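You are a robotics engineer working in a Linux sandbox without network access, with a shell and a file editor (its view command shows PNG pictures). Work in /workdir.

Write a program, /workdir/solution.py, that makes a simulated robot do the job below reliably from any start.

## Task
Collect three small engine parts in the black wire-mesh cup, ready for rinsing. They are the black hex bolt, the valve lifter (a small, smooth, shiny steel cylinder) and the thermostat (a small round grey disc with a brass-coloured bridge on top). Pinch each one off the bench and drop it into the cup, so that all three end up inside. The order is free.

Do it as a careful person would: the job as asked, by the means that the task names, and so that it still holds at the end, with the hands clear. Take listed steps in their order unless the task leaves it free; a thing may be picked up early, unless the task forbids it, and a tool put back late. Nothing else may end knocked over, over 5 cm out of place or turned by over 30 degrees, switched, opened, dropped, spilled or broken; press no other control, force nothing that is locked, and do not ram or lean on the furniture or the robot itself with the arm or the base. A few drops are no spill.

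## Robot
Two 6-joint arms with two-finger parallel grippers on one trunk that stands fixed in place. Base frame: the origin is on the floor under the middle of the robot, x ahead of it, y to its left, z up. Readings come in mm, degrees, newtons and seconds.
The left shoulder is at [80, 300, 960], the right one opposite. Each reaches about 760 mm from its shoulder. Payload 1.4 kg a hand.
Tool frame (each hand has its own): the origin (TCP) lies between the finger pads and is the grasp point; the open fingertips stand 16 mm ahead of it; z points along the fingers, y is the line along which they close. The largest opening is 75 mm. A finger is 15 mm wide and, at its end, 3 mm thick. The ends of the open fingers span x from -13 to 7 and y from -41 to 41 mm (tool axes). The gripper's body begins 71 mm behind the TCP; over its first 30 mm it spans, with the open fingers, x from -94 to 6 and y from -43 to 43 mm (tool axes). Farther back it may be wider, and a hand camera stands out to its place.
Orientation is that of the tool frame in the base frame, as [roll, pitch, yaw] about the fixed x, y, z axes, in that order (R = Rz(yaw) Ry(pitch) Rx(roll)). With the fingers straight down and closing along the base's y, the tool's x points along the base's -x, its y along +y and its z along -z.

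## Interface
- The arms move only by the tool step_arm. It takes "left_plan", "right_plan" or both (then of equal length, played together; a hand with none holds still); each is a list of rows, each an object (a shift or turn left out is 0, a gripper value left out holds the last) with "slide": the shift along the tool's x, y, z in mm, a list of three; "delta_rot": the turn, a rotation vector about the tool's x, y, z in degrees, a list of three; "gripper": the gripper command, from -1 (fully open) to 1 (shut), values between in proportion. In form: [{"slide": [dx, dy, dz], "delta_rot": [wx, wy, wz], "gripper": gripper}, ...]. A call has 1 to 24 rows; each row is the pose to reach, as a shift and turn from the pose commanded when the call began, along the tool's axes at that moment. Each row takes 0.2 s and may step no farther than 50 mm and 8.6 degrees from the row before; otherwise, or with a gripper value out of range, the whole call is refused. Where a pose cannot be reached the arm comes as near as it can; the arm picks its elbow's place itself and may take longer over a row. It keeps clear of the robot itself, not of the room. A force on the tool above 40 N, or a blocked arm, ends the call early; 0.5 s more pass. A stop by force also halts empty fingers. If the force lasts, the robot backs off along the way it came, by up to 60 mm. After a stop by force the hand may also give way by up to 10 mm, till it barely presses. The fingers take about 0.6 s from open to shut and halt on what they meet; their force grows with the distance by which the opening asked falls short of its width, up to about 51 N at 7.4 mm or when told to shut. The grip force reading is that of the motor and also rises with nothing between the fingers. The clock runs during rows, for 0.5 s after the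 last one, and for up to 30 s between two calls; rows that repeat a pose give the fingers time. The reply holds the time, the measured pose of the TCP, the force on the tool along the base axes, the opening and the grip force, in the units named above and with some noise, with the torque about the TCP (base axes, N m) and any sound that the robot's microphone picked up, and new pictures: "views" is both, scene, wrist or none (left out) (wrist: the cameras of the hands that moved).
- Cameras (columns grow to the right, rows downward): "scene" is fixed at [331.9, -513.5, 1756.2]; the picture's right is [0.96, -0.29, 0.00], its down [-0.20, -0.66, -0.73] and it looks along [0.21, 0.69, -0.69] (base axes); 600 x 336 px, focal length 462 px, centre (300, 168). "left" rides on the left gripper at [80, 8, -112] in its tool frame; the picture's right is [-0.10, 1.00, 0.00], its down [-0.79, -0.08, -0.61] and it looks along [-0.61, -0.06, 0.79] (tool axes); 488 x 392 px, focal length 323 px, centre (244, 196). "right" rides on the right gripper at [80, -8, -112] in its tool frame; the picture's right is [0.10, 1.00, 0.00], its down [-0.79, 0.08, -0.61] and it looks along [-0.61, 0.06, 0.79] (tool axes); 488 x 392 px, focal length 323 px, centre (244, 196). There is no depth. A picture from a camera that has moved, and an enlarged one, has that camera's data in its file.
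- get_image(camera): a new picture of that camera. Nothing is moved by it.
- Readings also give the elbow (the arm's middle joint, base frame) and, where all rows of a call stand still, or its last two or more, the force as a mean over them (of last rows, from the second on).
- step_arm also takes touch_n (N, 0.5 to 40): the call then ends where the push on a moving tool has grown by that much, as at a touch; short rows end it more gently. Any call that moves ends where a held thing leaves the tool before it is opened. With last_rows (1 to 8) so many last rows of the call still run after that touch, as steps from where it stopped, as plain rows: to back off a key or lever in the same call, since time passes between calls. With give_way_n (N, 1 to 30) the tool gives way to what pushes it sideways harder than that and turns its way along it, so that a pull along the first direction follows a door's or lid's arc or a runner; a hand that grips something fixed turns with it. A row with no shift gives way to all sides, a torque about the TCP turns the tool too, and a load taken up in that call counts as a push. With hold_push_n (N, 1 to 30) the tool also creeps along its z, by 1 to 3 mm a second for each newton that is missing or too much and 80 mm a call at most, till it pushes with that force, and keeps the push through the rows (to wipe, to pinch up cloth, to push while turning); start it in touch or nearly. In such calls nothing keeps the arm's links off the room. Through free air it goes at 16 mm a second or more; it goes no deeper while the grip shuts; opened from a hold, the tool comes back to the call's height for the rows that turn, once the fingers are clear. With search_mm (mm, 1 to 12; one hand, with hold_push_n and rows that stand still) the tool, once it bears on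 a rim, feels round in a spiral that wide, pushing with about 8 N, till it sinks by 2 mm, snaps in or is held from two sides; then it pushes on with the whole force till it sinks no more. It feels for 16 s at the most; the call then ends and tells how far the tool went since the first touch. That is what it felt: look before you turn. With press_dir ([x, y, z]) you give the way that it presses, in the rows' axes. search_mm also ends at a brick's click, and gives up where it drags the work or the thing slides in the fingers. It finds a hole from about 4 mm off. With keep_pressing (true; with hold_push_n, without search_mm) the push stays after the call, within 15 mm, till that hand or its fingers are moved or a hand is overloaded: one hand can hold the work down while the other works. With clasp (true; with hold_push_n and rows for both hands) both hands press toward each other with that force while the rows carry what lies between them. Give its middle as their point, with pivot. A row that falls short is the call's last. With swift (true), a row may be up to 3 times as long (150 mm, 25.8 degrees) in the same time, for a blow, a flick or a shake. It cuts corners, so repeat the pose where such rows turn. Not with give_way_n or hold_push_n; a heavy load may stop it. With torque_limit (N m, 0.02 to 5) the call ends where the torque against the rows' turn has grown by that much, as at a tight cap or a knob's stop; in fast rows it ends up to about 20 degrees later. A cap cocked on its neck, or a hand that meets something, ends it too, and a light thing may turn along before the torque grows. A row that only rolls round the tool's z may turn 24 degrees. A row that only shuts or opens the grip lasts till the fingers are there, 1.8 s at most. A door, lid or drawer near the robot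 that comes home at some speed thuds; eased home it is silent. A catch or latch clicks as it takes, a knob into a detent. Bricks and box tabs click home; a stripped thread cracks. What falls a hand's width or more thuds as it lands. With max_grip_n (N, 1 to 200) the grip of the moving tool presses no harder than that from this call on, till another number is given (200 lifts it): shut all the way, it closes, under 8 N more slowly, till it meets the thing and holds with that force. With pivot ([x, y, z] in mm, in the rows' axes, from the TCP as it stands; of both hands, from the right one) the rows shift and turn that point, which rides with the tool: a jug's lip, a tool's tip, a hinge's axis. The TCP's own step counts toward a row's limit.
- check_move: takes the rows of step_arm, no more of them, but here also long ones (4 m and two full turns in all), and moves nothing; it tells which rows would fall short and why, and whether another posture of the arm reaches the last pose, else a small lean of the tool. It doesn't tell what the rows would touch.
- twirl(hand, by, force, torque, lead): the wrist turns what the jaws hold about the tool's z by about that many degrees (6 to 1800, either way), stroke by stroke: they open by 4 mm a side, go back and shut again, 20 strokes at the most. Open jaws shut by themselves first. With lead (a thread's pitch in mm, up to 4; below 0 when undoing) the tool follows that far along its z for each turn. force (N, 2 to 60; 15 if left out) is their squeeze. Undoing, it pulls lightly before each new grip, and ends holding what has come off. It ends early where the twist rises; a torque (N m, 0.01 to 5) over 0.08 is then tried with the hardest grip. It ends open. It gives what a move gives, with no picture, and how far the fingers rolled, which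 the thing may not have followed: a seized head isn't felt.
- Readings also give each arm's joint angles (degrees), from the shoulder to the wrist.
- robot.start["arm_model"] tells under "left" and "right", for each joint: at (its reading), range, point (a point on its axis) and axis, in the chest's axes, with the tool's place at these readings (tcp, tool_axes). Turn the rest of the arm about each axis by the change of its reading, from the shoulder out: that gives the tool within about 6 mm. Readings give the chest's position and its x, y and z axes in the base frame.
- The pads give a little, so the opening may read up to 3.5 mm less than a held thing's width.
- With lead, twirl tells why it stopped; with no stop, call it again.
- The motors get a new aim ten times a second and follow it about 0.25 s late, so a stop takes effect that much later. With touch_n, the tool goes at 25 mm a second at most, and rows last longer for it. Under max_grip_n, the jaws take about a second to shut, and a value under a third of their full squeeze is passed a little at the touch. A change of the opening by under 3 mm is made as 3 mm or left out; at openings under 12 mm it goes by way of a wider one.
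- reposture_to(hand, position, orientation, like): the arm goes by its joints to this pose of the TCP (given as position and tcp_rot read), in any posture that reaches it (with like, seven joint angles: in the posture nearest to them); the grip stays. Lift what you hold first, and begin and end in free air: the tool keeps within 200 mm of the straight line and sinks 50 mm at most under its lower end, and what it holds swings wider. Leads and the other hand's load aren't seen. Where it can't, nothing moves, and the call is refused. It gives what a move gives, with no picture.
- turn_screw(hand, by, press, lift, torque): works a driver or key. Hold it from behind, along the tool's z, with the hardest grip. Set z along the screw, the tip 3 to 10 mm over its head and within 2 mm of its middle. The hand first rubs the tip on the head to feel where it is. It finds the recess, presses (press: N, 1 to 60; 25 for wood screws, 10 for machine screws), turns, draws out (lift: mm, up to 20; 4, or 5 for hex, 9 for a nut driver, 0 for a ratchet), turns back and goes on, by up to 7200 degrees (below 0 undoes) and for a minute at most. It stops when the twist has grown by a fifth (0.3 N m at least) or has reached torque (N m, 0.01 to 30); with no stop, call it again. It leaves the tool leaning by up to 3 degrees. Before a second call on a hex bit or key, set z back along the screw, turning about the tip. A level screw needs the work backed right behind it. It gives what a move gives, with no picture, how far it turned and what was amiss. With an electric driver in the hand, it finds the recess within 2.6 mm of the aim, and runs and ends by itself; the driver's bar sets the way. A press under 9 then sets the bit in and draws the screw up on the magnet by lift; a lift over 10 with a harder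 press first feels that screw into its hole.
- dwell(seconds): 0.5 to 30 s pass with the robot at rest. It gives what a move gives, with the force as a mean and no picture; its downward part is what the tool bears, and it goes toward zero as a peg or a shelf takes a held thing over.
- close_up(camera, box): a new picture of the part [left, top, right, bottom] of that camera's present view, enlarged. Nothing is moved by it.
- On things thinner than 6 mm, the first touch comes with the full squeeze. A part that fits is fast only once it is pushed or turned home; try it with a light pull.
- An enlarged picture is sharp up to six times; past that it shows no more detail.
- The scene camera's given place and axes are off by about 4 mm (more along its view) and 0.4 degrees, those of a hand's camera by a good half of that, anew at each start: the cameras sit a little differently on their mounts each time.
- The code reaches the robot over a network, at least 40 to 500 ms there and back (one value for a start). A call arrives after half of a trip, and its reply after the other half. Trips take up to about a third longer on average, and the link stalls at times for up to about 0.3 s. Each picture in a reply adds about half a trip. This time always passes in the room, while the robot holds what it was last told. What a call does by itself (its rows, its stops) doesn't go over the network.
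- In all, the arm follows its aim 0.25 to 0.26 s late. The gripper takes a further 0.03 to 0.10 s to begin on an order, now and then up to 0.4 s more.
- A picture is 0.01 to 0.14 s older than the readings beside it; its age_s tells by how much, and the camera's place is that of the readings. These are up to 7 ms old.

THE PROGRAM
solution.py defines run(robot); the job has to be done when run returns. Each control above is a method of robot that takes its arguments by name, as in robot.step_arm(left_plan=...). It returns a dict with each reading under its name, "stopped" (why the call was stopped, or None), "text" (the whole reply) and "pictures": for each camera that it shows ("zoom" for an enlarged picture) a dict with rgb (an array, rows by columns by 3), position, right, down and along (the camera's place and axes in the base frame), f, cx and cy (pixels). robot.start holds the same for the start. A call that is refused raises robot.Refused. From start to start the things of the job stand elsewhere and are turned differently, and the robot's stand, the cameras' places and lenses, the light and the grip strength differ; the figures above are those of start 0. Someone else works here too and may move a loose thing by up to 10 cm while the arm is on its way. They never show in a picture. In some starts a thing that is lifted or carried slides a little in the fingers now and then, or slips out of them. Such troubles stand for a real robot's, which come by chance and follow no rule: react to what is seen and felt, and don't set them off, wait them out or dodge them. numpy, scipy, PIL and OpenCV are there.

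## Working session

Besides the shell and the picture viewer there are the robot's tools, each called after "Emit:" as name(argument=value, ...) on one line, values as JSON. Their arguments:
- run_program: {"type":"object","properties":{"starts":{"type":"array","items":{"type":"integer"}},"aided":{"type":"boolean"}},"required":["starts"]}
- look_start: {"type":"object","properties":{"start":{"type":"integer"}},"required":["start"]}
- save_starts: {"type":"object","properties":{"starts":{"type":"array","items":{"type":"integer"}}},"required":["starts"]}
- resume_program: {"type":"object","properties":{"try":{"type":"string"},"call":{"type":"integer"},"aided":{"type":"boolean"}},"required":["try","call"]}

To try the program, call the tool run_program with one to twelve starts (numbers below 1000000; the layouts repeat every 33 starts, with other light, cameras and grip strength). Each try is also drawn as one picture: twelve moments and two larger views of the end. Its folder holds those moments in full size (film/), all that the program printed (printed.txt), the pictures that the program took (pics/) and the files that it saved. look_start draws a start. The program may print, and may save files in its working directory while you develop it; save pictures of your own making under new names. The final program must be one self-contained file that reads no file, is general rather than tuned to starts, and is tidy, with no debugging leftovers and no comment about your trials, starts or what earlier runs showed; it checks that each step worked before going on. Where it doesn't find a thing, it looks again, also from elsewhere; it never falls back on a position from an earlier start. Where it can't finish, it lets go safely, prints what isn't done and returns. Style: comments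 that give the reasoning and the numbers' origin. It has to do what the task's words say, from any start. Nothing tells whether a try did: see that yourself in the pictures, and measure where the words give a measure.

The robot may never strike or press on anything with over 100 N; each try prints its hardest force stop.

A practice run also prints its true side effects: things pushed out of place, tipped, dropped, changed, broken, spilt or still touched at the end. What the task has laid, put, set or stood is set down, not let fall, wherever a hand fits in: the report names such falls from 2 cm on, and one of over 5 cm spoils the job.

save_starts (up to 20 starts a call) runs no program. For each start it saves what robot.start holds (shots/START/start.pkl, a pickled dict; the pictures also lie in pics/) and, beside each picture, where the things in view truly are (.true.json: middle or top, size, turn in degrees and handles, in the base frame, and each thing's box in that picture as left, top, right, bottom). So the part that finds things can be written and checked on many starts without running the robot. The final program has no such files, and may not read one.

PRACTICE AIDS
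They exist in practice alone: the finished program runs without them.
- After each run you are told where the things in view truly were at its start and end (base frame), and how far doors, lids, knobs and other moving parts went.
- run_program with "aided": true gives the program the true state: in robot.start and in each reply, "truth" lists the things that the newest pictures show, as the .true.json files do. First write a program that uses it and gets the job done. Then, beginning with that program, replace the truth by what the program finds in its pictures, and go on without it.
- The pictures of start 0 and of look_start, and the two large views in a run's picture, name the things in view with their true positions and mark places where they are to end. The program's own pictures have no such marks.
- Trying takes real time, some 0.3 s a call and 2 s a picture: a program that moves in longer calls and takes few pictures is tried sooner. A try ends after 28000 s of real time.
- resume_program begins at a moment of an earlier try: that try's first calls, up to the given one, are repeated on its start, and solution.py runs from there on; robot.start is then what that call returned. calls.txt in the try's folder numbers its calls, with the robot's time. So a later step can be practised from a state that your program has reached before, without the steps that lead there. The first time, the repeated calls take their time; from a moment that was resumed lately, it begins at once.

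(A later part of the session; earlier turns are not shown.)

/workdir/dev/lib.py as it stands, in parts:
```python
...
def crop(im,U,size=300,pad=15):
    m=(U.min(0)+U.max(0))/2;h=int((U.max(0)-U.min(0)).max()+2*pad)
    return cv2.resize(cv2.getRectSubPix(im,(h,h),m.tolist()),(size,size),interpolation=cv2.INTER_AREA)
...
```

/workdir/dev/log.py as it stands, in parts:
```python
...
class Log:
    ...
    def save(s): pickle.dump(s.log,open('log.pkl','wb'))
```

```bash
cd /workdir && cat > dev/drops.py <<'E'
import pickle,sys,glob,os,numpy as np
from scipy.spatial.transform import Rotation as R
np.set_printoptions(precision=0,suppress=True)
PARTS=('thermostat','hex bolt','gummed valve lifter')
rows=[]
for d in sys.argv[1:]:
    if not os.path.exists(d+'/log.pkl'): continue
    try: L=pickle.load(open(d+'/log.pkl','rb'))
    except Exception as e: continue
    P={};pend=None;order=0
    for i,(n,k,r) in enumerate(L):
        for h in('left','right'):
            if k.get(h+'_plan') and 'gripper' in k[h+'_plan'][0] and k[h+'_plan'][0]['gripper']<0.9 and 'pen pot' in P:
                for name in PARTS:
                    if name in P and P[name][1][2]>P['pen pot'][1][2]+25 and np.hypot(*(P[name][1]-P['pen pot'][1])[:2])<50 and i-P[name][0]<4:
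                        ax=R.from_euler('xyz',r[h+'_tcp_rot'],degrees=True).as_matrix()
                        base=np.array([80,300 if h=='left' else -300]); u=P['pen pot'][1][:2]-base; reach=np.linalg.norm(u);u/=reach; M=np.array([u,[-u[1],u[0]]])
                        order+=1
                        pend=(name,order,M@(P[name][1]-P['pen pot'][1])[:2],P[name][1][2]-P['pen pot'][1][2]+49,np.degrees(np.arccos(-ax[2,2])),P['pen pot'][1].copy(),M,i,reach)
        for o in r.get('truth',[]) or []:
            P[o['name']]=i,np.array(o['centre'])
        if pend and P['pen pot'][0]>=pend[7]+1:
            s=pend[6]@(P['pen pot'][1]-pend[5])[:2]
            rows.append((d[5:],)+pend[:5]+(s,pend[8]));pend=None
for r in sorted(rows,key=lambda r:(r[1],r[2],r[0])):
    print('%-16s %-10s #%d off %s h %.0f lean %.0f reach %.0f shift %s |%.0f|'%(r[0],r[1][:10],r[2],r[3],r[4],r[5],r[7],r[6],np.linalg.norm(r[6])))
E
python3 dev/drops.py runs/01[1-9]* runs/020*
```

```text
011_start43      gummed val #1 off [-1. -0.] h 102 lean 82 reach 718 shift [7. 2.] |7|
012_start103     gummed val #1 off [-11.  -1.] h 111 lean 65 reach 660 shift [-17.  -3.] |17|
016_start301     gummed val #1 off [ 0. -1.] h 119 lean 68 reach 660 shift [4. 3.] |5|
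016_start306     gummed val #1 off [-1. -2.] h 120 lean 61 reach 654 shift [16.  9.] |18|
017_start313     gummed val #1 off [-0. -2.] h 116 lean 82 reach 703 shift [ 5. -2.] |5|
019_start327     gummed val #1 off [0. 3.] h 129 lean 92 reach 748 shift [5. 1.] |5|
019_start329     gummed val #1 off [8. 0.] h 98 lean 77 reach 710 shift [-3. -7.] |8|
020_start332     gummed val #1 off [ 0. -3.] h 120 lean 83 reach 732 shift [-27.  -6.] |27|
020_start334     gummed val #1 off [-4. -2.] h 108 lean 65 reach 660 shift [-14.  -4.] |15|
011_start30      gummed val #2 off [-7.  7.] h 125 lean 97 reach 758 shift [ 3. -1.] |4|
011_start38      gummed val #2 off [-4.  1.] h 110 lean 57 reach 636 shift [-1.  1.] |1|
012_start100     gummed val #2 off [ 3. -3.] h 113 lean 60 reach 509 shift [3. 3.] |4|
012_start112     gummed val #2 off [4. 0.] h 108 lean 79 reach 713 shift [-8.  0.] |8|
012_start115     gummed val #2 off [-11. -15.] h 112 lean 62 reach 655 shift [-0. -2.] |2|
013_start118     gummed val #2 off [-3.  3.] h 108 lean 78 reach 713 shift [1. 0.] |1|
013_start119     gummed val #2 off [-1. -4.] h 119 lean 57 reach 581 shift [ 2. -0.] |2|
013_start123     gummed val #2 off [-5. -0.] h 118 lean 56 reach 605 shift [-3.  2.] |4|
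016_start302     gummed val #2 off [0. 3.] h 115 lean 59 reach 633 shift [4. 2.] |4|
016_start309     gummed val #2 off [-2. -2.] h 109 lean 60 reach 652 shift [-1. -1.] |1|
017_start312     gummed val #2 off [-0. -4.] h 105 lean 62 reach 640 shift [-2. -7.] |7|
018_start322     gummed val #2 off [-10.  -3.] h 124 lean 97 reach 761 shift [-7. -2.] |7|
019_start323     gummed val #2 off [0. 0.] h 117 lean 81 reach 676 shift [4. 1.] |4|
020_start331     gummed val #2 off [-1. -0.] h 116 lean 58 reach 514 shift [-0.  1.] |1|
011_start40      gummed val #3 off [ 7. -4.] h 109 lean 62 reach 648 shift [-0.  1.] |1|
011_start47      gummed val #3 off [ 1. -0.] h 117 lean 82 reach 732 shift [-1. -0.] |1|
011_start64      gummed val #3 off [-9.  0.] h 108 lean 71 reach 697 shift [0. 0.] |0|
012_start105     gummed val #3 off [3. 0.] h 110 lean 78 reach 716 shift [-1. -0.] |1|
012_start107     gummed val #3 off [-13. -12.] h 99 lean 74 reach 701 shift [-1. -1.] |1|
013_start120     gummed val #3 off [10. -6.] h 109 lean 76 reach 701 shift [-1. -1.] |1|
013_start121     gummed val #3 off [-6.  1.] h 114 lean 78 reach 718 shift [-1. -0.] |1|
013_start124     gummed val #3 off [-1.  2.] h 113 lean 90 reach 741 shift [0. 0.] |0|
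016_start304     gummed val #3 off [2. 1.] h 102 lean 65 reach 666 shift [1. 0.] |1|
016_start311     gummed val #3 off [-1. -0.] h 114 lean 88 reach 745 shift [0. 0.] |0|
017_start314     gummed val #3 off [-1. -0.] h 121 lean 84 reach 667 shift [-0.  1.] |1|
017_start315     gummed val #3 off [-2. -1.] h 108 lean 75 reach 704 shift [-1. -0.] |1|
018_start301     gummed val #3 off [ 0. -1.] h 106 lean 77 reach 668 shift [-1.  1.] |1|
018_start320     gummed val #3 off [-1.  3.] h 118 lean 93 reach 740 shift [-1. -0.] |1|
019_start324     gummed val #3 off [23.  1.] h 119 lean 92 reach 746 shift [-1.  1.] |1|
019_start326     gummed val #3 off [ 9. -1.] h 96 lean 85 reach 732 shift [ 0. -1.] |1|
019_start330     gummed val #3 off [-3. -0.] h 111 lean 74 reach 694 shift [-3. -1.] |3|
020_start336     gummed val #3 off [1. 0.] h 113 lean 81 reach 721 shift [2. 1.] |2|
011_start64      hex bolt   #1 off [-2. -1.] h 119 lean 89 reach 689 shift [10. -3.] |11|
012_start112     hex bolt   #1 off [-4.  2.] h 123 lean 92 reach 754 shift [5. 2.] |5|
013_start118     hex bolt   #1 off [-3.  3.] h 118 lean 89 reach 706 shift [7. 0.] |7|
017_start315     hex bolt   #1 off [-1.  2.] h 110 lean 86 reach 698 shift [7. 2.] |7|
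018_start313     hex bolt   #1 off [-1. -2.] h 132 lean 92 reach 703 shift [ 6. -2.] |6|
018_start320     hex bolt   #1 off [3. 0.] h 121 lean 87 reach 732 shift [7. 1.] |7|
019_start323     hex bolt   #1 off [-1.  3.] h 124 lean 90 reach 738 shift [ 9. -6.] |11|
019_start324     hex bolt   #1 off [0. 5.] h 125 lean 86 reach 733 shift [15.  2.] |15|
011_start40      hex bolt   #2 off [  8. -10.] h 128 lean 93 reach 648 shift [-0. -2.] |2|
011_start43      hex bolt   #2 off [-2. -5.] h 134 lean 100 reach 725 shift [ 4. -5.] |6|
011_start47      hex bolt   #2 off [-3.  2.] h 120 lean 89 reach 732 shift [0. 1.] |1|
012_start105     hex bolt   #2 off [3. 1.] h 129 lean 89 reach 717 shift [-1. -0.] |1|
012_start107     hex bolt   #2 off [-5. -1.] h 124 lean 94 reach 703 shift [-2.  0.] |2|
013_start120     hex bolt   #2 off [-16.  -1.] h 124 lean 89 reach 720 shift [ 4. -1.] |4|
013_start121     hex bolt   #2 off [-9. -1.] h 116 lean 84 reach 720 shift [-1. -2.] |3|
013_start124     hex bolt   #2 off [-4.  6.] h 124 lean 89 reach 742 shift [-1.  2.] |2|
016_start301     hex bolt   #2 off [ 5. -3.] h 125 lean 94 reach 666 shift [ 0. -1.] |1|
016_start304     hex bolt   #2 off [ 3. -2.] h 126 lean 92 reach 662 shift [ 4. -1.] |4|
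016_start306     hex bolt   #2 off [ 3. -1.] h 123 lean 91 reach 669 shift [6. 0.] |6|
016_start311     hex bolt   #2 off [1. 3.] h 123 lean 89 reach 739 shift [-1.  0.] |1|
017_start313     hex bolt   #2 off [1. 0.] h 120 lean 91 reach 708 shift [1. 0.] |1|
017_start314     hex bolt   #2 off [-1.  3.] h 131 lean 93 reach 670 shift [-3. -1.] |3|
018_start301     hex bolt   #2 off [ 2. -1.] h 124 lean 94 reach 671 shift [-3. -2.] |3|
018_start318     hex bolt   #2 off [2. 3.] h 126 lean 88 reach 724 shift [ 0. -1.] |1|
019_start326     hex bolt   #2 off [ 2. -1.] h 119 lean 91 reach 727 shift [ 0. -2.] |2|
019_start327     hex bolt   #2 off [2. 2.] h 143 lean 98 reach 752 shift [ 3. -0.] |3|
019_start329     hex bolt   #2 off [1. 1.] h 120 lean 89 reach 707 shift [3. 1.] |3|
019_start330     hex bolt   #2 off [-1. -1.] h 126 lean 86 reach 693 shift [1. 0.] |1|
020_start336     hex bolt   #2 off [4. 1.] h 133 lean 90 reach 720 shift [1. 2.] |2|
011_start30      hex bolt   #3 off [-9.  0.] h 114 lean 90 reach 762 shift [0. 0.] |0|
011_start38      hex bolt   #3 off [-3. -1.] h 122 lean 89 reach 635 shift [ 0. -1.] |1|
012_start100     hex bolt   #3 off [-6. -6.] h 125 lean 95 reach 512 shift [-0.  1.] |1|
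012_start103     hex bolt   #3 off [ 8. -1.] h 122 lean 95 reach 645 shift [1. 0.] |1|
012_start115     hex bolt   #3 off [-5. -1.] h 128 lean 94 reach 714 shift [1. 0.] |1|
013_start119     hex bolt   #3 off [-3. -1.] h 120 lean 93 reach 583 shift [0. 0.] |0|
013_start123     hex bolt   #3 off [-3. -2.] h 122 lean 88 reach 602 shift [ 2. -0.] |2|
016_start302     hex bolt   #3 off [1. 3.] h 132 lean 89 reach 637 shift [-1.  1.] |1|
016_start309     hex bolt   #3 off [3. 4.] h 127 lean 89 reach 728 shift [ 1. -1.] |1|
017_start312     hex bolt   #3 off [ 1. -2.] h 122 lean 88 reach 638 shift [ 1. -0.] |1|
018_start322     hex bolt   #3 off [ 0. -5.] h 141 lean 96 reach 754 shift [1. 0.] |1|
020_start331     hex bolt   #3 off [-1. -0.] h 129 lean 95 reach 513 shift [3. 0.] |3|
020_start332     hex bolt   #3 off [-2. -0.] h 131 lean 91 reach 715 shift [ 1. -0.] |1|
020_start334     hex bolt   #3 off [ 7. -3.] h 128 lean 95 reach 647 shift [ 0. -1.] |1|
011_start30      thermostat #1 off [ 8. -5.] h 118 lean 93 reach 742 shift [17. -4.] |17|
011_start38      thermostat #1 off [ 5. -2.] h 124 lean 89 reach 738 shift [14.  0.] |14|
011_start40      thermostat #1 off [8. 1.] h 111 lean 87 reach 716 shift [10. -0.] |10|
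011_start47      thermostat #1 off [9. 1.] h 119 lean 85 reach 721 shift [12.  0.] |12|
012_start100     thermostat #1 off [5. 2.] h 124 lean 61 reach 632 shift [13.  9.] |16|
012_start105     thermostat #1 off [9. 1.] h 119 lean 79 reach 714 shift [3. 0.] |3|
012_start107     thermostat #1 off [4. 3.] h 111 lean 88 reach 739 shift [11.  2.] |11|
012_start115     thermostat #1 off [ 4. -1.] h 114 lean 85 reach 703 shift [13.  0.] |13|
013_start119     thermostat #1 off [6. 5.] h 124 lean 60 reach 641 shift [7. 4.] |8|
013_start120     thermostat #1 off [ 4. -0.] h 114 lean 79 reach 705 shift [14.  4.] |15|
013_start121     thermostat #1 off [6. 6.] h 115 lean 85 reach 707 shift [13.  5.] |14|
013_start123     thermostat #1 off [ 8. -1.] h 111 lean 82 reach 709 shift [12. -1.] |12|
013_start124     thermostat #1 off [0. 7.] h 110 lean 88 reach 735 shift [19. -0.] |19|
016_start302     thermostat #1 off [6. 4.] h 116 lean 89 reach 738 shift [ 8. -1.] |8|
016_start304     thermostat #1 off [7. 3.] h 113 lean 90 reach 716 shift [12.  2.] |12|
016_start309     thermostat #1 off [7. 1.] h 125 lean 62 reach 632 shift [21.  2.] |21|
016_start311     thermostat #1 off [9. 5.] h 118 lean 86 reach 721 shift [18. -1.] |18|
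017_start312     thermostat #1 off [6. 4.] h 110 lean 70 reach 666 shift [-1.  3.] |3|
017_start314     thermostat #1 off [6. 2.] h 123 lean 69 reach 662 shift [8. 1.] |8|
018_start301     thermostat #1 off [0. 2.] h 130 lean 97 reach 756 shift [19.  2.] |19|
018_start318     thermostat #1 off [9. 1.] h 117 lean 79 reach 705 shift [19. -1.] |19|
018_start322     thermostat #1 off [ 4. -3.] h 118 lean 90 reach 735 shift [26. -1.] |26|
019_start326     thermostat #1 off [17.  1.] h 119 lean 89 reach 724 shift [3. 0.] |3|
019_start330     thermostat #1 off [-4.  1.] h 109 lean 80 reach 713 shift [-20.  -4.] |20|
020_start331     thermostat #1 off [2. 4.] h 121 lean 62 reach 632 shift [7. 0.] |7|
020_start336     thermostat #1 off [9. 2.] h 113 lean 80 reach 714 shift [6. 1.] |6|
011_start64      thermostat #2 off [-5.  4.] h 109 lean 78 reach 700 shift [-3.  1.] |3|
012_start103     thermostat #2 off [ 7. -1.] h 130 lean 91 reach 743 shift [ 4. -0.] |4|
017_start315     thermostat #2 off [-7.  2.] h 120 lean 77 reach 705 shift [-1.  1.] |1|
018_start320     thermostat #2 off [5. 2.] h 118 lean 90 reach 739 shift [2. 2.] |2|
019_start324     thermostat #2 off [7. 0.] h 134 lean 94 reach 748 shift [-2.  5.] |5|
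020_start332     thermostat #2 off [ 6. -1.] h 112 lean 81 reach 712 shift [2. 0.] |2|
020_start334     thermostat #2 off [3. 1.] h 141 lean 96 reach 744 shift [ 2. -1.] |2|
011_start43      thermostat #3 off [1. 9.] h 113 lean 85 reach 729 shift [-1. -0.] |1|
012_start112     thermostat #3 off [ 1. -0.] h 126 lean 95 reach 753 shift [-1. -0.] |1|
013_start118     thermostat #3 off [4. 5.] h 109 lean 80 reach 714 shift [1. 0.] |1|
016_start306     thermostat #3 off [9. 3.] h 112 lean 76 reach 695 shift [-1.  1.] |1|
017_start313     thermostat #3 off [ 4. -1.] h 134 lean 75 reach 709 shift [-1. -0.] |1|
019_start323     thermostat #3 off [5. 2.] h 115 lean 71 reach 680 shift [ 0. -1.] |1|
```

Emit:
run_program(starts=[60006,60007,60008,60009,60010,60011])

```text
start 60006: the program ran to its end; ended at 236 s after 116 calls; force stops 0; side effects: none; picture: runs/022_start60006/film.png
truly, at the start (base frame, mm): hex bolt middle [529.0, 51.0, 919.0], turned -99.0 degrees; pen pot middle [677.0, 94.0, 958.0], turned 165.0 degrees; gummed valve lifter middle [498.0, 138.0, 933.0], turned -166.0 degrees; thermostat middle [524.0, -56.0, 920.0], turned 132.0 degrees; rocker arm middle [653.0, -356.0, 920.0], turned -6.0 degrees; twin-cam head middle [783.0, 440.0, 1004.0], turned -99.0 degrees
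truly, at the end (base frame, mm): hex bolt middle [697.0, 87.0, 952.0], turned 175.0 degrees; pen pot middle [698.0, 83.0, 958.0], turned 160.0 degrees; gummed valve lifter middle [695.0, 66.0, 924.0], turned 81.0 degrees; thermostat middle [700.0, 98.0, 930.0], turned -180.0 degrees
Done: the three parts were dropped into the cup, and none lies around it.

start 60007: the program ran to its end; ended at 211 s after 121 calls; force stops 0; side effects: none; picture: runs/022_start60007/film.png
truly, at the start (base frame, mm): hex bolt middle [490.0, -37.0, 904.0], turned -125.0 degrees; pen pot middle [747.0, 51.0, 943.0], turned -107.0 degrees; gummed valve lifter middle [610.0, 11.0, 918.0], turned -17.0 degrees; thermostat middle [589.0, -164.0, 904.0], turned -17.0 degrees; timing gear middle [551.0, 202.0, 906.0], turned -99.0 degrees; ball bearing middle [572.0, 408.0, 903.0], turned -97.0 degrees; oil filter middle [590.0, 621.0, 944.0], turned -93.0 degrees; twin-cam head middle [762.0, 389.0, 989.0], turned -99.0 degrees; rocker arm middle [691.0, -455.0, 904.0], turned -5.0 degrees
truly, at the end (base frame, mm): hex bolt middle [752.0, 53.0, 905.0], turned -154.0 degrees; pen pot middle [752.0, 52.0, 943.0], turned -105.0 degrees; gummed valve lifter middle [749.0, 27.0, 922.0], turned 156.0 degrees; thermostat middle [744.0, 51.0, 924.0], turned 17.0 degrees
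Done: the three parts were dropped into the cup, and none lies around it.

start 60008: the program ran to its end; ended at 188 s after 116 calls; force stops 0; side effects: none; picture: runs/022_start60008/film.png
truly, at the start (base frame, mm): hex bolt middle [518.0, -63.0, 902.0], turned -80.0 degrees; pen pot middle [742.0, -15.0, 941.0], turned -29.0 degrees; gummed valve lifter middle [615.0, 168.0, 916.0], turned -42.0 degrees; thermostat middle [526.0, -255.0, 903.0], turned 100.0 degrees; timing gear middle [578.0, 242.0, 904.0], turned -96.0 degrees; ball bearing middle [589.0, 450.0, 901.0], turned -94.0 degrees; water pump middle [733.0, -192.0, 939.0], turned -93.0 degrees; twin-cam head middle [779.0, 441.0, 987.0], turned -96.0 degrees; oil filter middle [595.0, 663.0, 942.0], turned -90.0 degrees
truly, at the end (base frame, mm): hex bolt middle [757.0, -4.0, 926.0], turned -40.0 degrees; pen pot middle [754.0, -7.0, 941.0], turned -30.0 degrees; gummed valve lifter middle [745.0, -2.0, 940.0], turned -112.0 degrees; thermostat middle [746.0, -13.0, 907.0], turned 160.0 degrees
Done: the three parts were dropped into the cup, and none lies around it.

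start 60009: the program ran to its end; ended at 199 s after 121 calls; force stops 0; side effects: none; picture: runs/022_start60009/film.png
truly, at the start (base frame, mm): hex bolt middle [529.0, 93.0, 907.0], turned -165.0 degrees; pen pot middle [661.0, 25.0, 946.0], turned -74.0 degrees; gummed valve lifter middle [579.0, 20.0, 921.0], turned 163.0 degrees; thermostat middle [523.0, -217.0, 908.0], turned 179.0 degrees; timing gear middle [542.0, 224.0, 909.0], turned -94.0 degrees; ball bearing middle [543.0, 432.0, 906.0], turned -92.0 degrees; rocker arm middle [641.0, -416.0, 908.0], turned 0.0 degrees; water pump middle [671.0, -173.0, 944.0], turned -91.0 degrees; twin-cam head middle [733.0, 431.0, 992.0], turned -93.0 degrees
truly, at the end (base frame, mm): hex bolt middle [668.0, 33.0, 931.0], turned 154.0 degrees; pen pot middle [667.0, 28.0, 946.0], turned -73.0 degrees; gummed valve lifter middle [665.0, 17.0, 956.0], turned 176.0 degrees; thermostat middle [662.0, 20.0, 912.0], turned 180.0 degrees
Done: the three parts were dropped into the cup, and none lies around it.

start 60010: the program ran to its end; ended at 180 s after 115 calls; force stops 0; side effects: none; picture: runs/022_start60010/film.png
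truly, at the start (base frame, mm): hex bolt middle [620.0, -38.0, 911.0], turned 46.0 degrees; pen pot middle [682.0, 63.0, 950.0], turned -74.0 degrees; gummed valve lifter middle [473.0, -13.0, 925.0], turned -22.0 degrees; thermostat middle [563.0, -145.0, 911.0], turned 151.0 degrees; timing gear middle [554.0, 242.0, 913.0], turned -97.0 degrees; ball bearing middle [569.0, 449.0, 909.0], turned -95.0 degrees; rocker arm middle [651.0, -473.0, 911.0], turned -4.0 degrees; water pump middle [697.0, -231.0, 947.0], turned -94.0 degrees; twin-cam head middle [759.0, 436.0, 996.0], turned -97.0 degrees
truly, at the end (base frame, mm): hex bolt middle [699.0, 79.0, 976.0], turned 33.0 degrees; pen pot middle [696.0, 76.0, 950.0], turned -73.0 degrees; gummed valve lifter middle [679.0, 74.0, 936.0], turned -10.0 degrees; thermostat middle [706.0, 79.0, 918.0], turned -158.0 degrees
Done: the three parts were dropped into the cup, and none lies around it.

start 60011: the program ran to its end; ended at 189 s after 114 calls; force stops 0; side effects: none; picture: runs/022_start60011/film.png
truly, at the start (base frame, mm): hex bolt middle [543.0, -517.0, 919.0], turned -70.0 degrees; pen pot middle [712.0, -497.0, 958.0], turned -115.0 degrees; gummed valve lifter middle [502.0, -295.0, 933.0], turned -37.0 degrees; thermostat middle [348.0, -529.0, 919.0], turned -101.0 degrees; water pump middle [475.0, -666.0, 955.0], turned -139.0 degrees
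truly, at the end (base frame, mm): hex bolt middle [730.0, -494.0, 939.0], turned -28.0 degrees; pen pot middle [727.0, -499.0, 958.0], turned -115.0 degrees; gummed valve lifter middle [721.0, -492.0, 956.0], turned 7.0 degrees; thermostat middle [723.0, -508.0, 923.0], turned -55.0 degrees; rocker arm middle [273.0, -806.0, 919.0], turned -48.0 degrees; water pump middle [475.0, -666.0, 955.0], turned -139.0 degrees
Done: the three parts were dropped into the cup, and none lies around it.
```

```bash
cd /workdir && ls runs/022_start60010/pics | grep -v json | tail -16 | tr '\n' ' '; ls runs/022_start60010/film; cat src/25_kinds.py
```

```text
103_right.png 105_right.png 111_right.png 114_right.png 116_right.png 121_right.png 125_scene.png 126_zoom.png 127_zoom.png 128_zoom.png 129_zoom.png 130_zoom.png 131_zoom.png 132_zoom.png 133_zoom.png 134_zoom.png 00_0s.png
01_12s.png
02_44s.png
03_58s.png
04_72s.png
05_85s.png
06_109s.png
07_123s.png
08_137s.png
09_156s.png
10_174s.png
11_180s.png
def cup_shape():
    """A tray, a rim, and between them mesh, which shows as a line where it is seen edge on."""
    return Shape(ring(38.4, 40.3, -49, -40.2, floor=3), ring(37.8, 40.7, 41.4, 47.5),
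                 cylinder(39.4, -40, 40, 48, spacing=4, solid=False, rims=(False, False)))


def thermostat_shape():
    """A disc on a stub, under a bridge of two bars of diamond section that rise 14.4 mm over 20 mm."""
    section = np.array([[1.5, 0, 2.1], [0, 2.45, 0], [-1.5, 0, -2.1], [0, -2.45, 0]])
    bars = [prism((section + [20.1, 0, 1.7]) * side, (section + 16.1 * UP) * side) for side in ([1, 1, 1], [-1, 1, 1])]
    return Shape(cylinder(13.1, -18.3, -1), cylinder(26.1, -1.45, 1.45), *bars)


def lifter_shape():
    """A rod with a waist and a socket. The step above the waist has like shades on both sides."""
    return Shape(cylinder(10.5, -24, -4.5), cylinder(9.6, -4.5, 6.5, rims=(False, False)),
                 cylinder(10.5, 6.5, 24, rims=(False, True)), mark(7.6, 24 * UP))


def gear_shape():
    tooth = np.array([[39.5, -4.4, -12], [44.5, -2, -12], [44.5, 2, -12], [39.5, 4.4, -12]])
    feet = tooth @ euler("z", np.arange(0, 360, 20)[:, None])
    teeth = np.vstack([prism(foot, foot + 14 * UP, spacing=5)[0] for foot in feet])
    return Shape((teeth[np.hypot(teeth[:, 0], teeth[:, 1]) > 40], cylinder(39, -12, 2)[1]),
                 cylinder(22, 1.9, 11, spacing=4), mark(14, 12 * UP))


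def pump_shape():
    spout = [circle(17.5, x, 16) @ euler("y", 90).T - 21 * UP for x in (55, 132)]
    return Shape(cylinder(70, -45, -39, spacing=7), cylinder(56, -39, -20, spacing=10),
                 prism(circle(56, -20), circle(22, 23), spacing=8), cylinder(36, 41, 45.7, spacing=4),
                 prism(*spout, spacing=4))


def head_shape():
    """One end of the cylinder head: x runs out of its end face, -y out of its chambers."""
    foot = np.array([[60.0, -55, -95], [60, 55, -95], [-420, 55, -95], [-420, -55, -95]])
    samples, planes = prism(foot, foot + 190 * UP, spacing=8)
    return Shape((samples[samples[:, 0] > -70], planes), mark(14, [60, 0, -33], [1, 0, 0], 12),
                 mark(21, [-15, 0, 97]), mark(44, [-15, -55, 0], [0, -1, 0], 70))


# A rest is one way to lie: the tilt of the thing's axis, the height of its
# origin over the bench, and the spins about that axis and the headings to try.
# They are spaced so that none leaves the outline more than about 2 mm out.
Rest = namedtuple("Rest", "tilt height spins headings", defaults=([0], [0]))
# The usual rest comes first. `pixel` is the mm to a pixel at which the thing is
# sought. `sure` is the support that tells it from look-alikes; it is lower for
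# things whose edges are faint. `width` is a part's width in the fingers.
# `blocks` is the room that a larger thing takes up: (offset along its heading,
# half length, half width, rounding, top over its origin). All sizes are
# measured on the things, in mm.
Kind = namedtuple("Kind", "shape rests pixel sure width blocks", defaults=[None, None])
ALL_ROUND = range(0, 360, 10)
KINDS = {
    "cup": Kind(cup_shape(), [Rest(0, 49)], 1.5, 0.52, blocks=[(0, 0, 0, 41, 49)]),
    # With its end facing away, the head shows only lines that any edge would match.
    "head": Kind(head_shape(), [Rest(0, 95, [0], range(44, 317, 8))], 3.5, 0.62, blocks=[(-180, 240, 55, 0, 97)]),
    "pump": Kind(pump_shape(), [Rest(0, 45, [0], range(0, 360, 8))], 2.8, 0.43,
                 blocks=[(0, 0, 0, 84, -39), (0, 0, 0, 56, -5), (0, 0, 0, 44, 49), (90, 45, 19, 0, -2)]),
    "gear": Kind(gear_shape(), [Rest(0, 12, range(0, 20, 3))], 1.2, 0.42,
                 blocks=[(0, 0, 0, 44, 2), (0, 0, 0, 22, 12)]),
    "thermostat": Kind(thermostat_shape(),
                       [Rest(0, 18.5, range(0, 180, 15)), Rest(52, 21.6, [0, 45, 90, 135], range(0, 360, 15)),
                        Rest(146, 15.9, [90], range(0, 360, 15))], 1.3, 0.54, width=52),
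    "bolt": Kind(Shape(cylinder(10.5, -33.8, -26.8, 6), cylinder(5.5, -27, 33.6, 16)),
                 [Rest(93.5, 7.5, [0], ALL_ROUND), Rest(0, 34, [0, 20, 40])], 1.5, 0.66, width=12),
    "lifter": Kind(lifter_shape(), [Rest(0, 24), Rest(90, 10.5, [0], ALL_ROUND), Rest(180, 24)], 0.9, 0.51, width=21),
}
# The broad thermostat had best lie at the bottom, so that nothing piles up to the rim.
PARTS = ("thermostat", "bolt", "lifter")
NEEDED = ("cup", *PARTS)  # the other kinds are neighbours to keep clear of


class Thing:
    """A thing of one of the kinds, in one of its rests, at a pose."""

    def __init__(self, name, rest, place, axes, score=0.0):
        self.name, self.rest, self.place, self.axes, self.score = name, rest, place, axes, score
        self.kind = KINDS[name]

    def moved(self, rotation, shift):
        return Thing(self.name, self.rest, rotation @ self.place + shift, rotation @ self.axes, self.score)

    def tilt_to(self, direction, degrees):
        """Turn the thing the shortest way until its axis makes this angle with a direction."""
        excess = np.degrees(np.arccos(np.clip(self.axes[:, 2] @ direction, -1, 1))) - degrees
        self.axes = turn(excess * unit(np.cross(self.axes[:, 2], direction))) @ self.axes

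    def outline(self, eye):
        """Points, directions, weights and piece numbers of the edges seen from a point."""
        index, weights = self.kind.shape.visible((eye - self.place) @ self.axes)
        s = self.kind.shape.samples[index]
        return s[:, :3] @ self.axes.T + self.place, s[:, 3:6] @ self.axes.T, weights, self.kind.shape.piece[index]

    def points(self):
        """Points on its surface, about 6 mm apart."""
        local = self.kind.shape.samples[:, :3]
        return local[np.unique(np.rint(local / 6), axis=0, return_index=True)[1]] @ self.axes.T + self.place

    def blocks(self):
        if self.kind.blocks:
            heading = self.axes[:2, 0]
            return [(*(self.place[:2] + offset * heading), bearing(heading), *foot, self.place[2] + top)
                    for offset, *foot, top in self.kind.blocks]
        points = self.points()
        centre, size, yaw = cv2.minAreaRect(points[:, :2].astype(np.float32))
        rounding = min(size) / 3
        return [(*centre, yaw, *(np.array(size) / 2 - rounding), rounding, points[:, 2].max())]
```

View /workdir/runs/022_start60010/film.png

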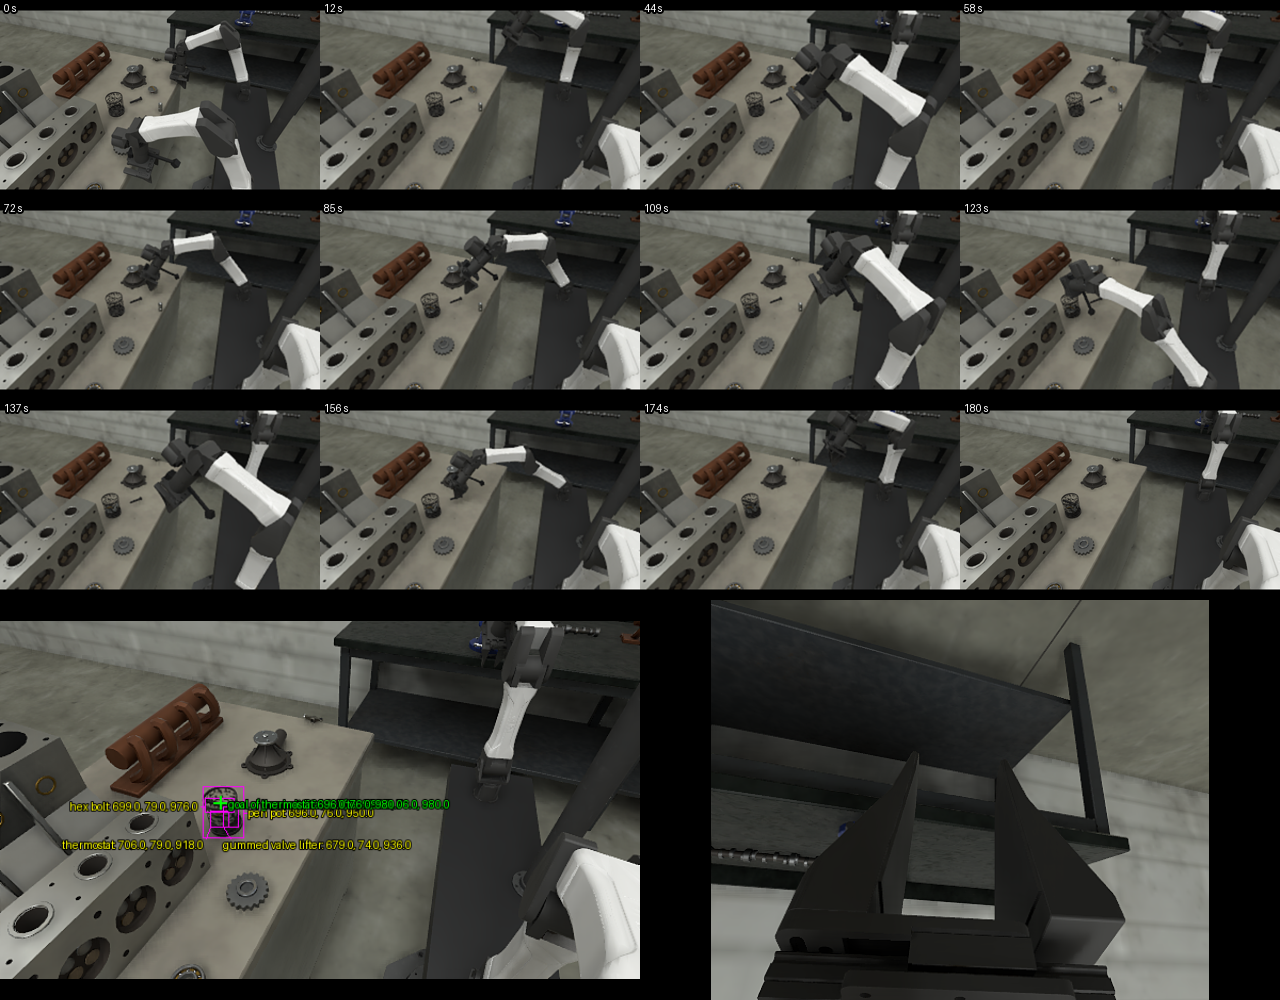

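```bash
cd /workdir && python3 -c "
from PIL import Image
import json,numpy as np,glob
d='runs/022_start60010/pics/'
out=[]
for f in [d+'121_right.png']+sorted(glob.glob(d+'1[23]?_zoom.png')):
    j=json.load(open(f[:-4]+'.json'))
    if not out: print(j)
    im=Image.open(f)
    try:
        p=np.array([696,76,960.])-j['position']; z=p@j['along']; u=j['cx']+j['f']*(p@j['right'])/z; v=j['cy']+j['f']*(p@j['down'])/z
    except Exception as e: print(e); break
    r=j['f']*80/z
    if -r/2<u<im.size[0]+r/2 and -r/2<v<im.size[1]+r/2: out.append(im.crop((int(u-r),int(v-r),int(u+r),int(v+r))).resize((560,560),Image.LANCZOS))
o=Image.new('RGB',(560*max(1,len(out)),560))
for i,m in enumerate(out): o.paste(m,(560*i,0))
o.save('/tmp/m2.png')
"
```

```text
{'position': [442.4, -111.6, 1034.9], 'right': [-0.4815, 0.8732, -0.0755], 'down': [-0.1173, 0.0212, 0.9929], 'along': [0.8686, 0.4869, 0.0921], 'f': 322.9, 'cx': 244.0, 'cy': 196.0, 'age_s': 0.107}
```

View /tmp/m2.png

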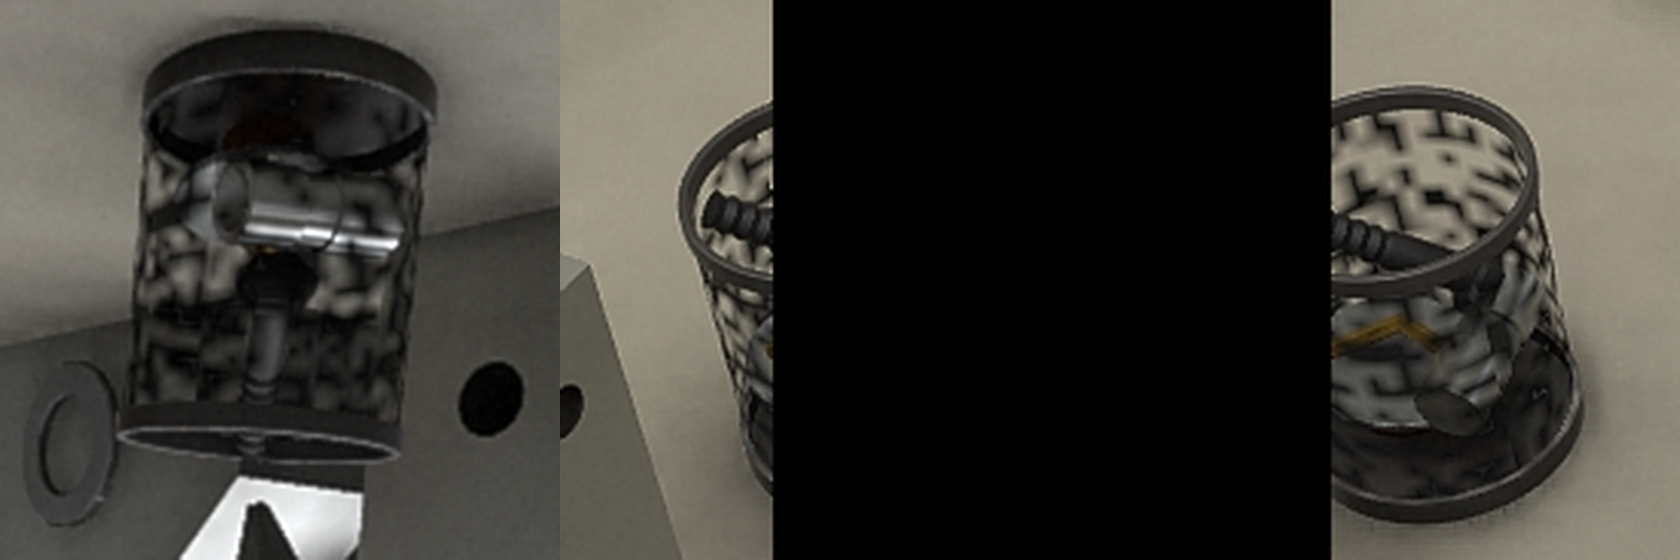

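```bash
cd /workdir && cat > dev/piles.py <<'E'
import pickle,sys,os,numpy as np
PARTS=('thermostat','hex bolt','gummed valve lifter')
rows=[]
for d in sys.argv[1:]:
    if not os.path.exists(d+'/log.pkl'): continue
    L=pickle.load(open(d+'/log.pkl','rb'));P={};order=[]
    for n,k,r in L:
        for o in r.get('truth',[]) or []: P[o['name']]=np.array(o['centre'])
        for p in PARTS:
            if p in P and 'pen pot' in P and p not in order and np.hypot(*(P[p]-P['pen pot'])[:2])<36 and P[p][2]<P['pen pot'][2]+40: order.append(p)
    if len(order)==3: rows.append((''.join(p[0] for p in order),[round(P[p][2]-P['pen pot'][2]+49) for p in order],d))
for r in sorted(rows): print(*r)
E
python3 dev/piles.py runs/009* runs/01[0-9]* runs/020*
```

```text
ght [14, 23, 42] runs/016_start306
ght [15, 14, 32] runs/011_start43
ght [15, 22, 40] runs/009_start12
ght [15, 25, 32] runs/009_start9
ght [28, 11, 22] runs/009_start17
ght [28, 38, 33] runs/017_start313
gth [14, 15, 33] runs/010_start32
gth [14, 15, 61] runs/012_start103
gth [14, 16, 34] runs/009_start2
gth [15, 21, 34] runs/020_start334
gth [28, 21, 54] runs/009_start11
gth [28, 22, 33] runs/020_start332
hgt [10, 28, 30] runs/012_start112
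hgt [13, 24, 34] runs/009_start18
hgt [13, 24, 47] runs/019_start323
hgt [38, 15, 34] runs/010_start23
hgt [38, 53, 73] runs/013_start118
htg [9, 27, 49] runs/011_start64
htg [10, 31, 77] runs/017_start315
htg [11, 20, 28] runs/019_start324
htg [38, 15, 42] runs/018_start320
tgh [14, 36, 43] runs/012_start100
tgh [15, 36, 45] runs/011_start30
tgh [15, 37, 49] runs/013_start119
tgh [16, 33, 43] runs/010_start3
tgh [16, 47, 43] runs/011_start38
tgh [19, 28, 53] runs/018_start322
tgh [21, 14, 44] runs/016_start309
tgh [21, 15, 39] runs/016_start302
tgh [21, 15, 39] runs/017_start312
tgh [21, 15, 44] runs/012_start115
tgh [21, 15, 46] runs/013_start123
tgh [21, 15, 48] runs/020_start331
thg [14, 31, 45] runs/020_start336
thg [14, 31, 46] runs/013_start121
thg [14, 36, 49] runs/013_start124
thg [14, 38, 53] runs/011_start47
thg [14, 40, 41] runs/010_start27
thg [14, 40, 62] runs/012_start107
thg [15, 31, 35] runs/018_start301
thg [15, 34, 46] runs/017_start314
thg [15, 41, 44] runs/011_start40
thg [15, 42, 49] runs/012_start105
thg [15, 59, 35] runs/013_start120
thg [16, 37, 41] runs/010_start15
thg [17, 56, 35] runs/016_start304
thg [21, 14, 28] runs/019_start326
thg [21, 29, 45] runs/016_start311
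thg [21, 38, 26] runs/019_start330
```

Emit:
run_program(starts=[60012,60013,60014,60015,60016,60017])

```text
start 60012: the program ran to its end; ended at 317 s after 151 calls; force stops 0; side effects: none; picture: runs/023_start60012/film.png
truly, at the start (base frame, mm): hex bolt middle [598.0, 33.0, 909.0], turned 136.0 degrees; pen pot middle [755.0, 121.0, 948.0], turned -43.0 degrees; gummed valve lifter middle [696.0, 219.0, 923.0], turned 162.0 degrees; thermostat middle [657.0, -248.0, 909.0], turned 123.0 degrees; timing gear middle [548.0, 278.0, 911.0], turned -91.0 degrees; ball bearing middle [539.0, 485.0, 907.0], turned -89.0 degrees; twin-cam head middle [730.0, 494.0, 994.0], turned -90.0 degrees; oil filter middle [526.0, 698.0, 949.0], turned -84.0 degrees
truly, at the end (base frame, mm): hex bolt middle [761.0, 127.0, 913.0], turned 153.0 degrees; pen pot middle [759.0, 123.0, 948.0], turned -40.0 degrees; gummed valve lifter middle [746.0, 115.0, 958.0], turned 125.0 degrees; thermostat middle [755.0, 116.0, 923.0], turned -178.0 degrees
Done: the three parts were dropped into the cup, and none lies around it.

start 60013: the program ran to its end; ended at 231 s after 143 calls; force stops 0; side effects: none; picture: runs/023_start60013/film.png
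truly, at the start (base frame, mm): hex bolt middle [621.0, 156.0, 909.0], turned 13.0 degrees; pen pot middle [778.0, 194.0, 948.0], turned 91.0 degrees; gummed valve lifter middle [543.0, 126.0, 923.0], turned 38.0 degrees; thermostat middle [618.0, -178.0, 909.0], turned -142.0 degrees; timing gear middle [552.0, 316.0, 911.0], turned -91.0 degrees; ball bearing middle [543.0, 524.0, 907.0], turned -89.0 degrees; rocker arm middle [791.0, -313.0, 909.0], turned 3.0 degrees; twin-cam head middle [733.0, 533.0, 994.0], turned -90.0 degrees
truly, at the end (base frame, mm): hex bolt middle [782.0, 198.0, 911.0], turned 87.0 degrees; pen pot middle [788.0, 197.0, 948.0], turned 89.0 degrees; gummed valve lifter middle [765.0, 185.0, 927.0], turned -82.0 degrees; thermostat middle [798.0, 198.0, 920.0], turned -114.0 degrees
Done: the three parts were dropped into the cup, and none lies around it.

start 60014: the program ran to its end; ended at 207 s after 116 calls; force stops 0; side effects: none; picture: runs/023_start60014/film.png
truly, at the start (base frame, mm): hex bolt middle [522.0, -106.0, 920.0], turned 109.0 degrees; pen pot middle [609.0, 62.0, 959.0], turned 87.0 degrees; gummed valve lifter middle [512.0, 94.0, 934.0], turned -105.0 degrees; thermostat middle [526.0, -335.0, 920.0], turned 40.0 degrees; timing gear middle [585.0, 220.0, 922.0], turned -101.0 degrees; ball bearing middle [612.0, 426.0, 919.0], turned -99.0 degrees; rocker arm middle [646.0, -465.0, 920.0], turned -7.0 degrees; oil filter middle [635.0, 638.0, 960.0], turned -94.0 degrees; water pump middle [705.0, -227.0, 956.0], turned -98.0 degrees; twin-cam head middle [801.0, 402.0, 1005.0], turned -100.0 degrees
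truly, at the end (base frame, mm): hex bolt middle [616.0, 69.0, 953.0], turned 151.0 degrees; pen pot middle [614.0, 66.0, 959.0], turned 88.0 degrees; gummed valve lifter middle [621.0, 81.0, 946.0], turned -112.0 degrees; thermostat middle [607.0, 59.0, 925.0], turned 14.0 degrees
Done: the three parts were dropped into the cup, and none lies around it.

start 60015: the program ran to its end; ended at 196 s after 120 calls; force stops 0; side effects: none; picture: runs/023_start60015/film.png
truly, at the start (base frame, mm): hex bolt middle [529.0, 29.0, 906.0], turned -81.0 degrees; pen pot middle [769.0, 149.0, 945.0], turned 120.0 degrees; gummed valve lifter middle [624.0, 220.0, 920.0], turned 42.0 degrees; thermostat middle [528.0, -148.0, 906.0], turned 2.0 degrees; timing gear middle [567.0, 300.0, 908.0], turned -93.0 degrees; ball bearing middle [567.0, 507.0, 905.0], turned -91.0 degrees; water pump middle [702.0, -96.0, 942.0], turned -90.0 degrees; twin-cam head middle [757.0, 508.0, 991.0], turned -93.0 degrees
truly, at the end (base frame, mm): hex bolt middle [772.0, 171.0, 934.0], turned 70.0 degrees; pen pot middle [789.0, 149.0, 945.0], turned 120.0 degrees; gummed valve lifter middle [778.0, 139.0, 931.0], turned -138.0 degrees; thermostat middle [798.0, 149.0, 911.0], turned 110.0 degrees
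Done: the three parts were dropped into the cup, and none lies around it.

start 60016: the program ran to its end; ended at 222 s after 117 calls; force stops 0; side effects: none; picture: runs/023_start60016/film.png
truly, at the start (base frame, mm): hex bolt middle [570.0, 123.0, 914.0], turned 143.0 degrees; pen pot middle [767.0, 134.0, 953.0], turned -80.0 degrees; gummed valve lifter middle [478.0, 155.0, 928.0], turned 129.0 degrees; thermostat middle [483.0, -45.0, 915.0], turned 173.0 degrees; timing gear middle [538.0, 265.0, 916.0], turned -95.0 degrees; ball bearing middle [543.0, 472.0, 913.0], turned -93.0 degrees; rocker arm middle [671.0, -317.0, 915.0], turned -1.0 degrees; twin-cam head middle [733.0, 469.0, 999.0], turned -94.0 degrees; water pump middle [705.0, -74.0, 951.0], turned -92.0 degrees; oil filter middle [544.0, 686.0, 954.0], turned -88.0 degrees
truly, at the end (base frame, mm): hex bolt middle [770.0, 139.0, 935.0], turned 139.0 degrees; pen pot middle [768.0, 137.0, 953.0], turned -79.0 degrees; gummed valve lifter middle [759.0, 142.0, 950.0], turned 54.0 degrees; thermostat middle [766.0, 128.0, 919.0], turned -47.0 degrees
Done: the three parts were dropped into the cup, and none lies around it.

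start 60017: the program ran to its end; ended at 236 s after 143 calls; force stops 0; side effects: none; picture: runs/023_start60017/film.png
truly, at the start (base frame, mm): hex bolt middle [517.0, -77.0, 900.0], turned -35.0 degrees; pen pot middle [771.0, 59.0, 939.0], turned 30.0 degrees; gummed valve lifter middle [539.0, 8.0, 914.0], turned -145.0 degrees; thermostat middle [549.0, -263.0, 901.0], turned -4.0 degrees; timing gear middle [542.0, 219.0, 902.0], turned -97.0 degrees; ball bearing middle [556.0, 426.0, 899.0], turned -95.0 degrees; twin-cam head middle [746.0, 414.0, 985.0], turned -97.0 degrees; rocker arm middle [768.0, -437.0, 901.0], turned -3.0 degrees; water pump middle [813.0, -195.0, 937.0], turned -94.0 degrees
truly, at the end (base frame, mm): hex bolt middle [791.0, 80.0, 929.0], turned 110.0 degrees; pen pot middle [780.0, 55.0, 939.0], turned 31.0 degrees; gummed valve lifter middle [777.0, 67.0, 929.0], turned -90.0 degrees; thermostat middle [783.0, 47.0, 906.0], turned 36.0 degrees
Done: the three parts were dropped into the cup, and none lies around it.
```

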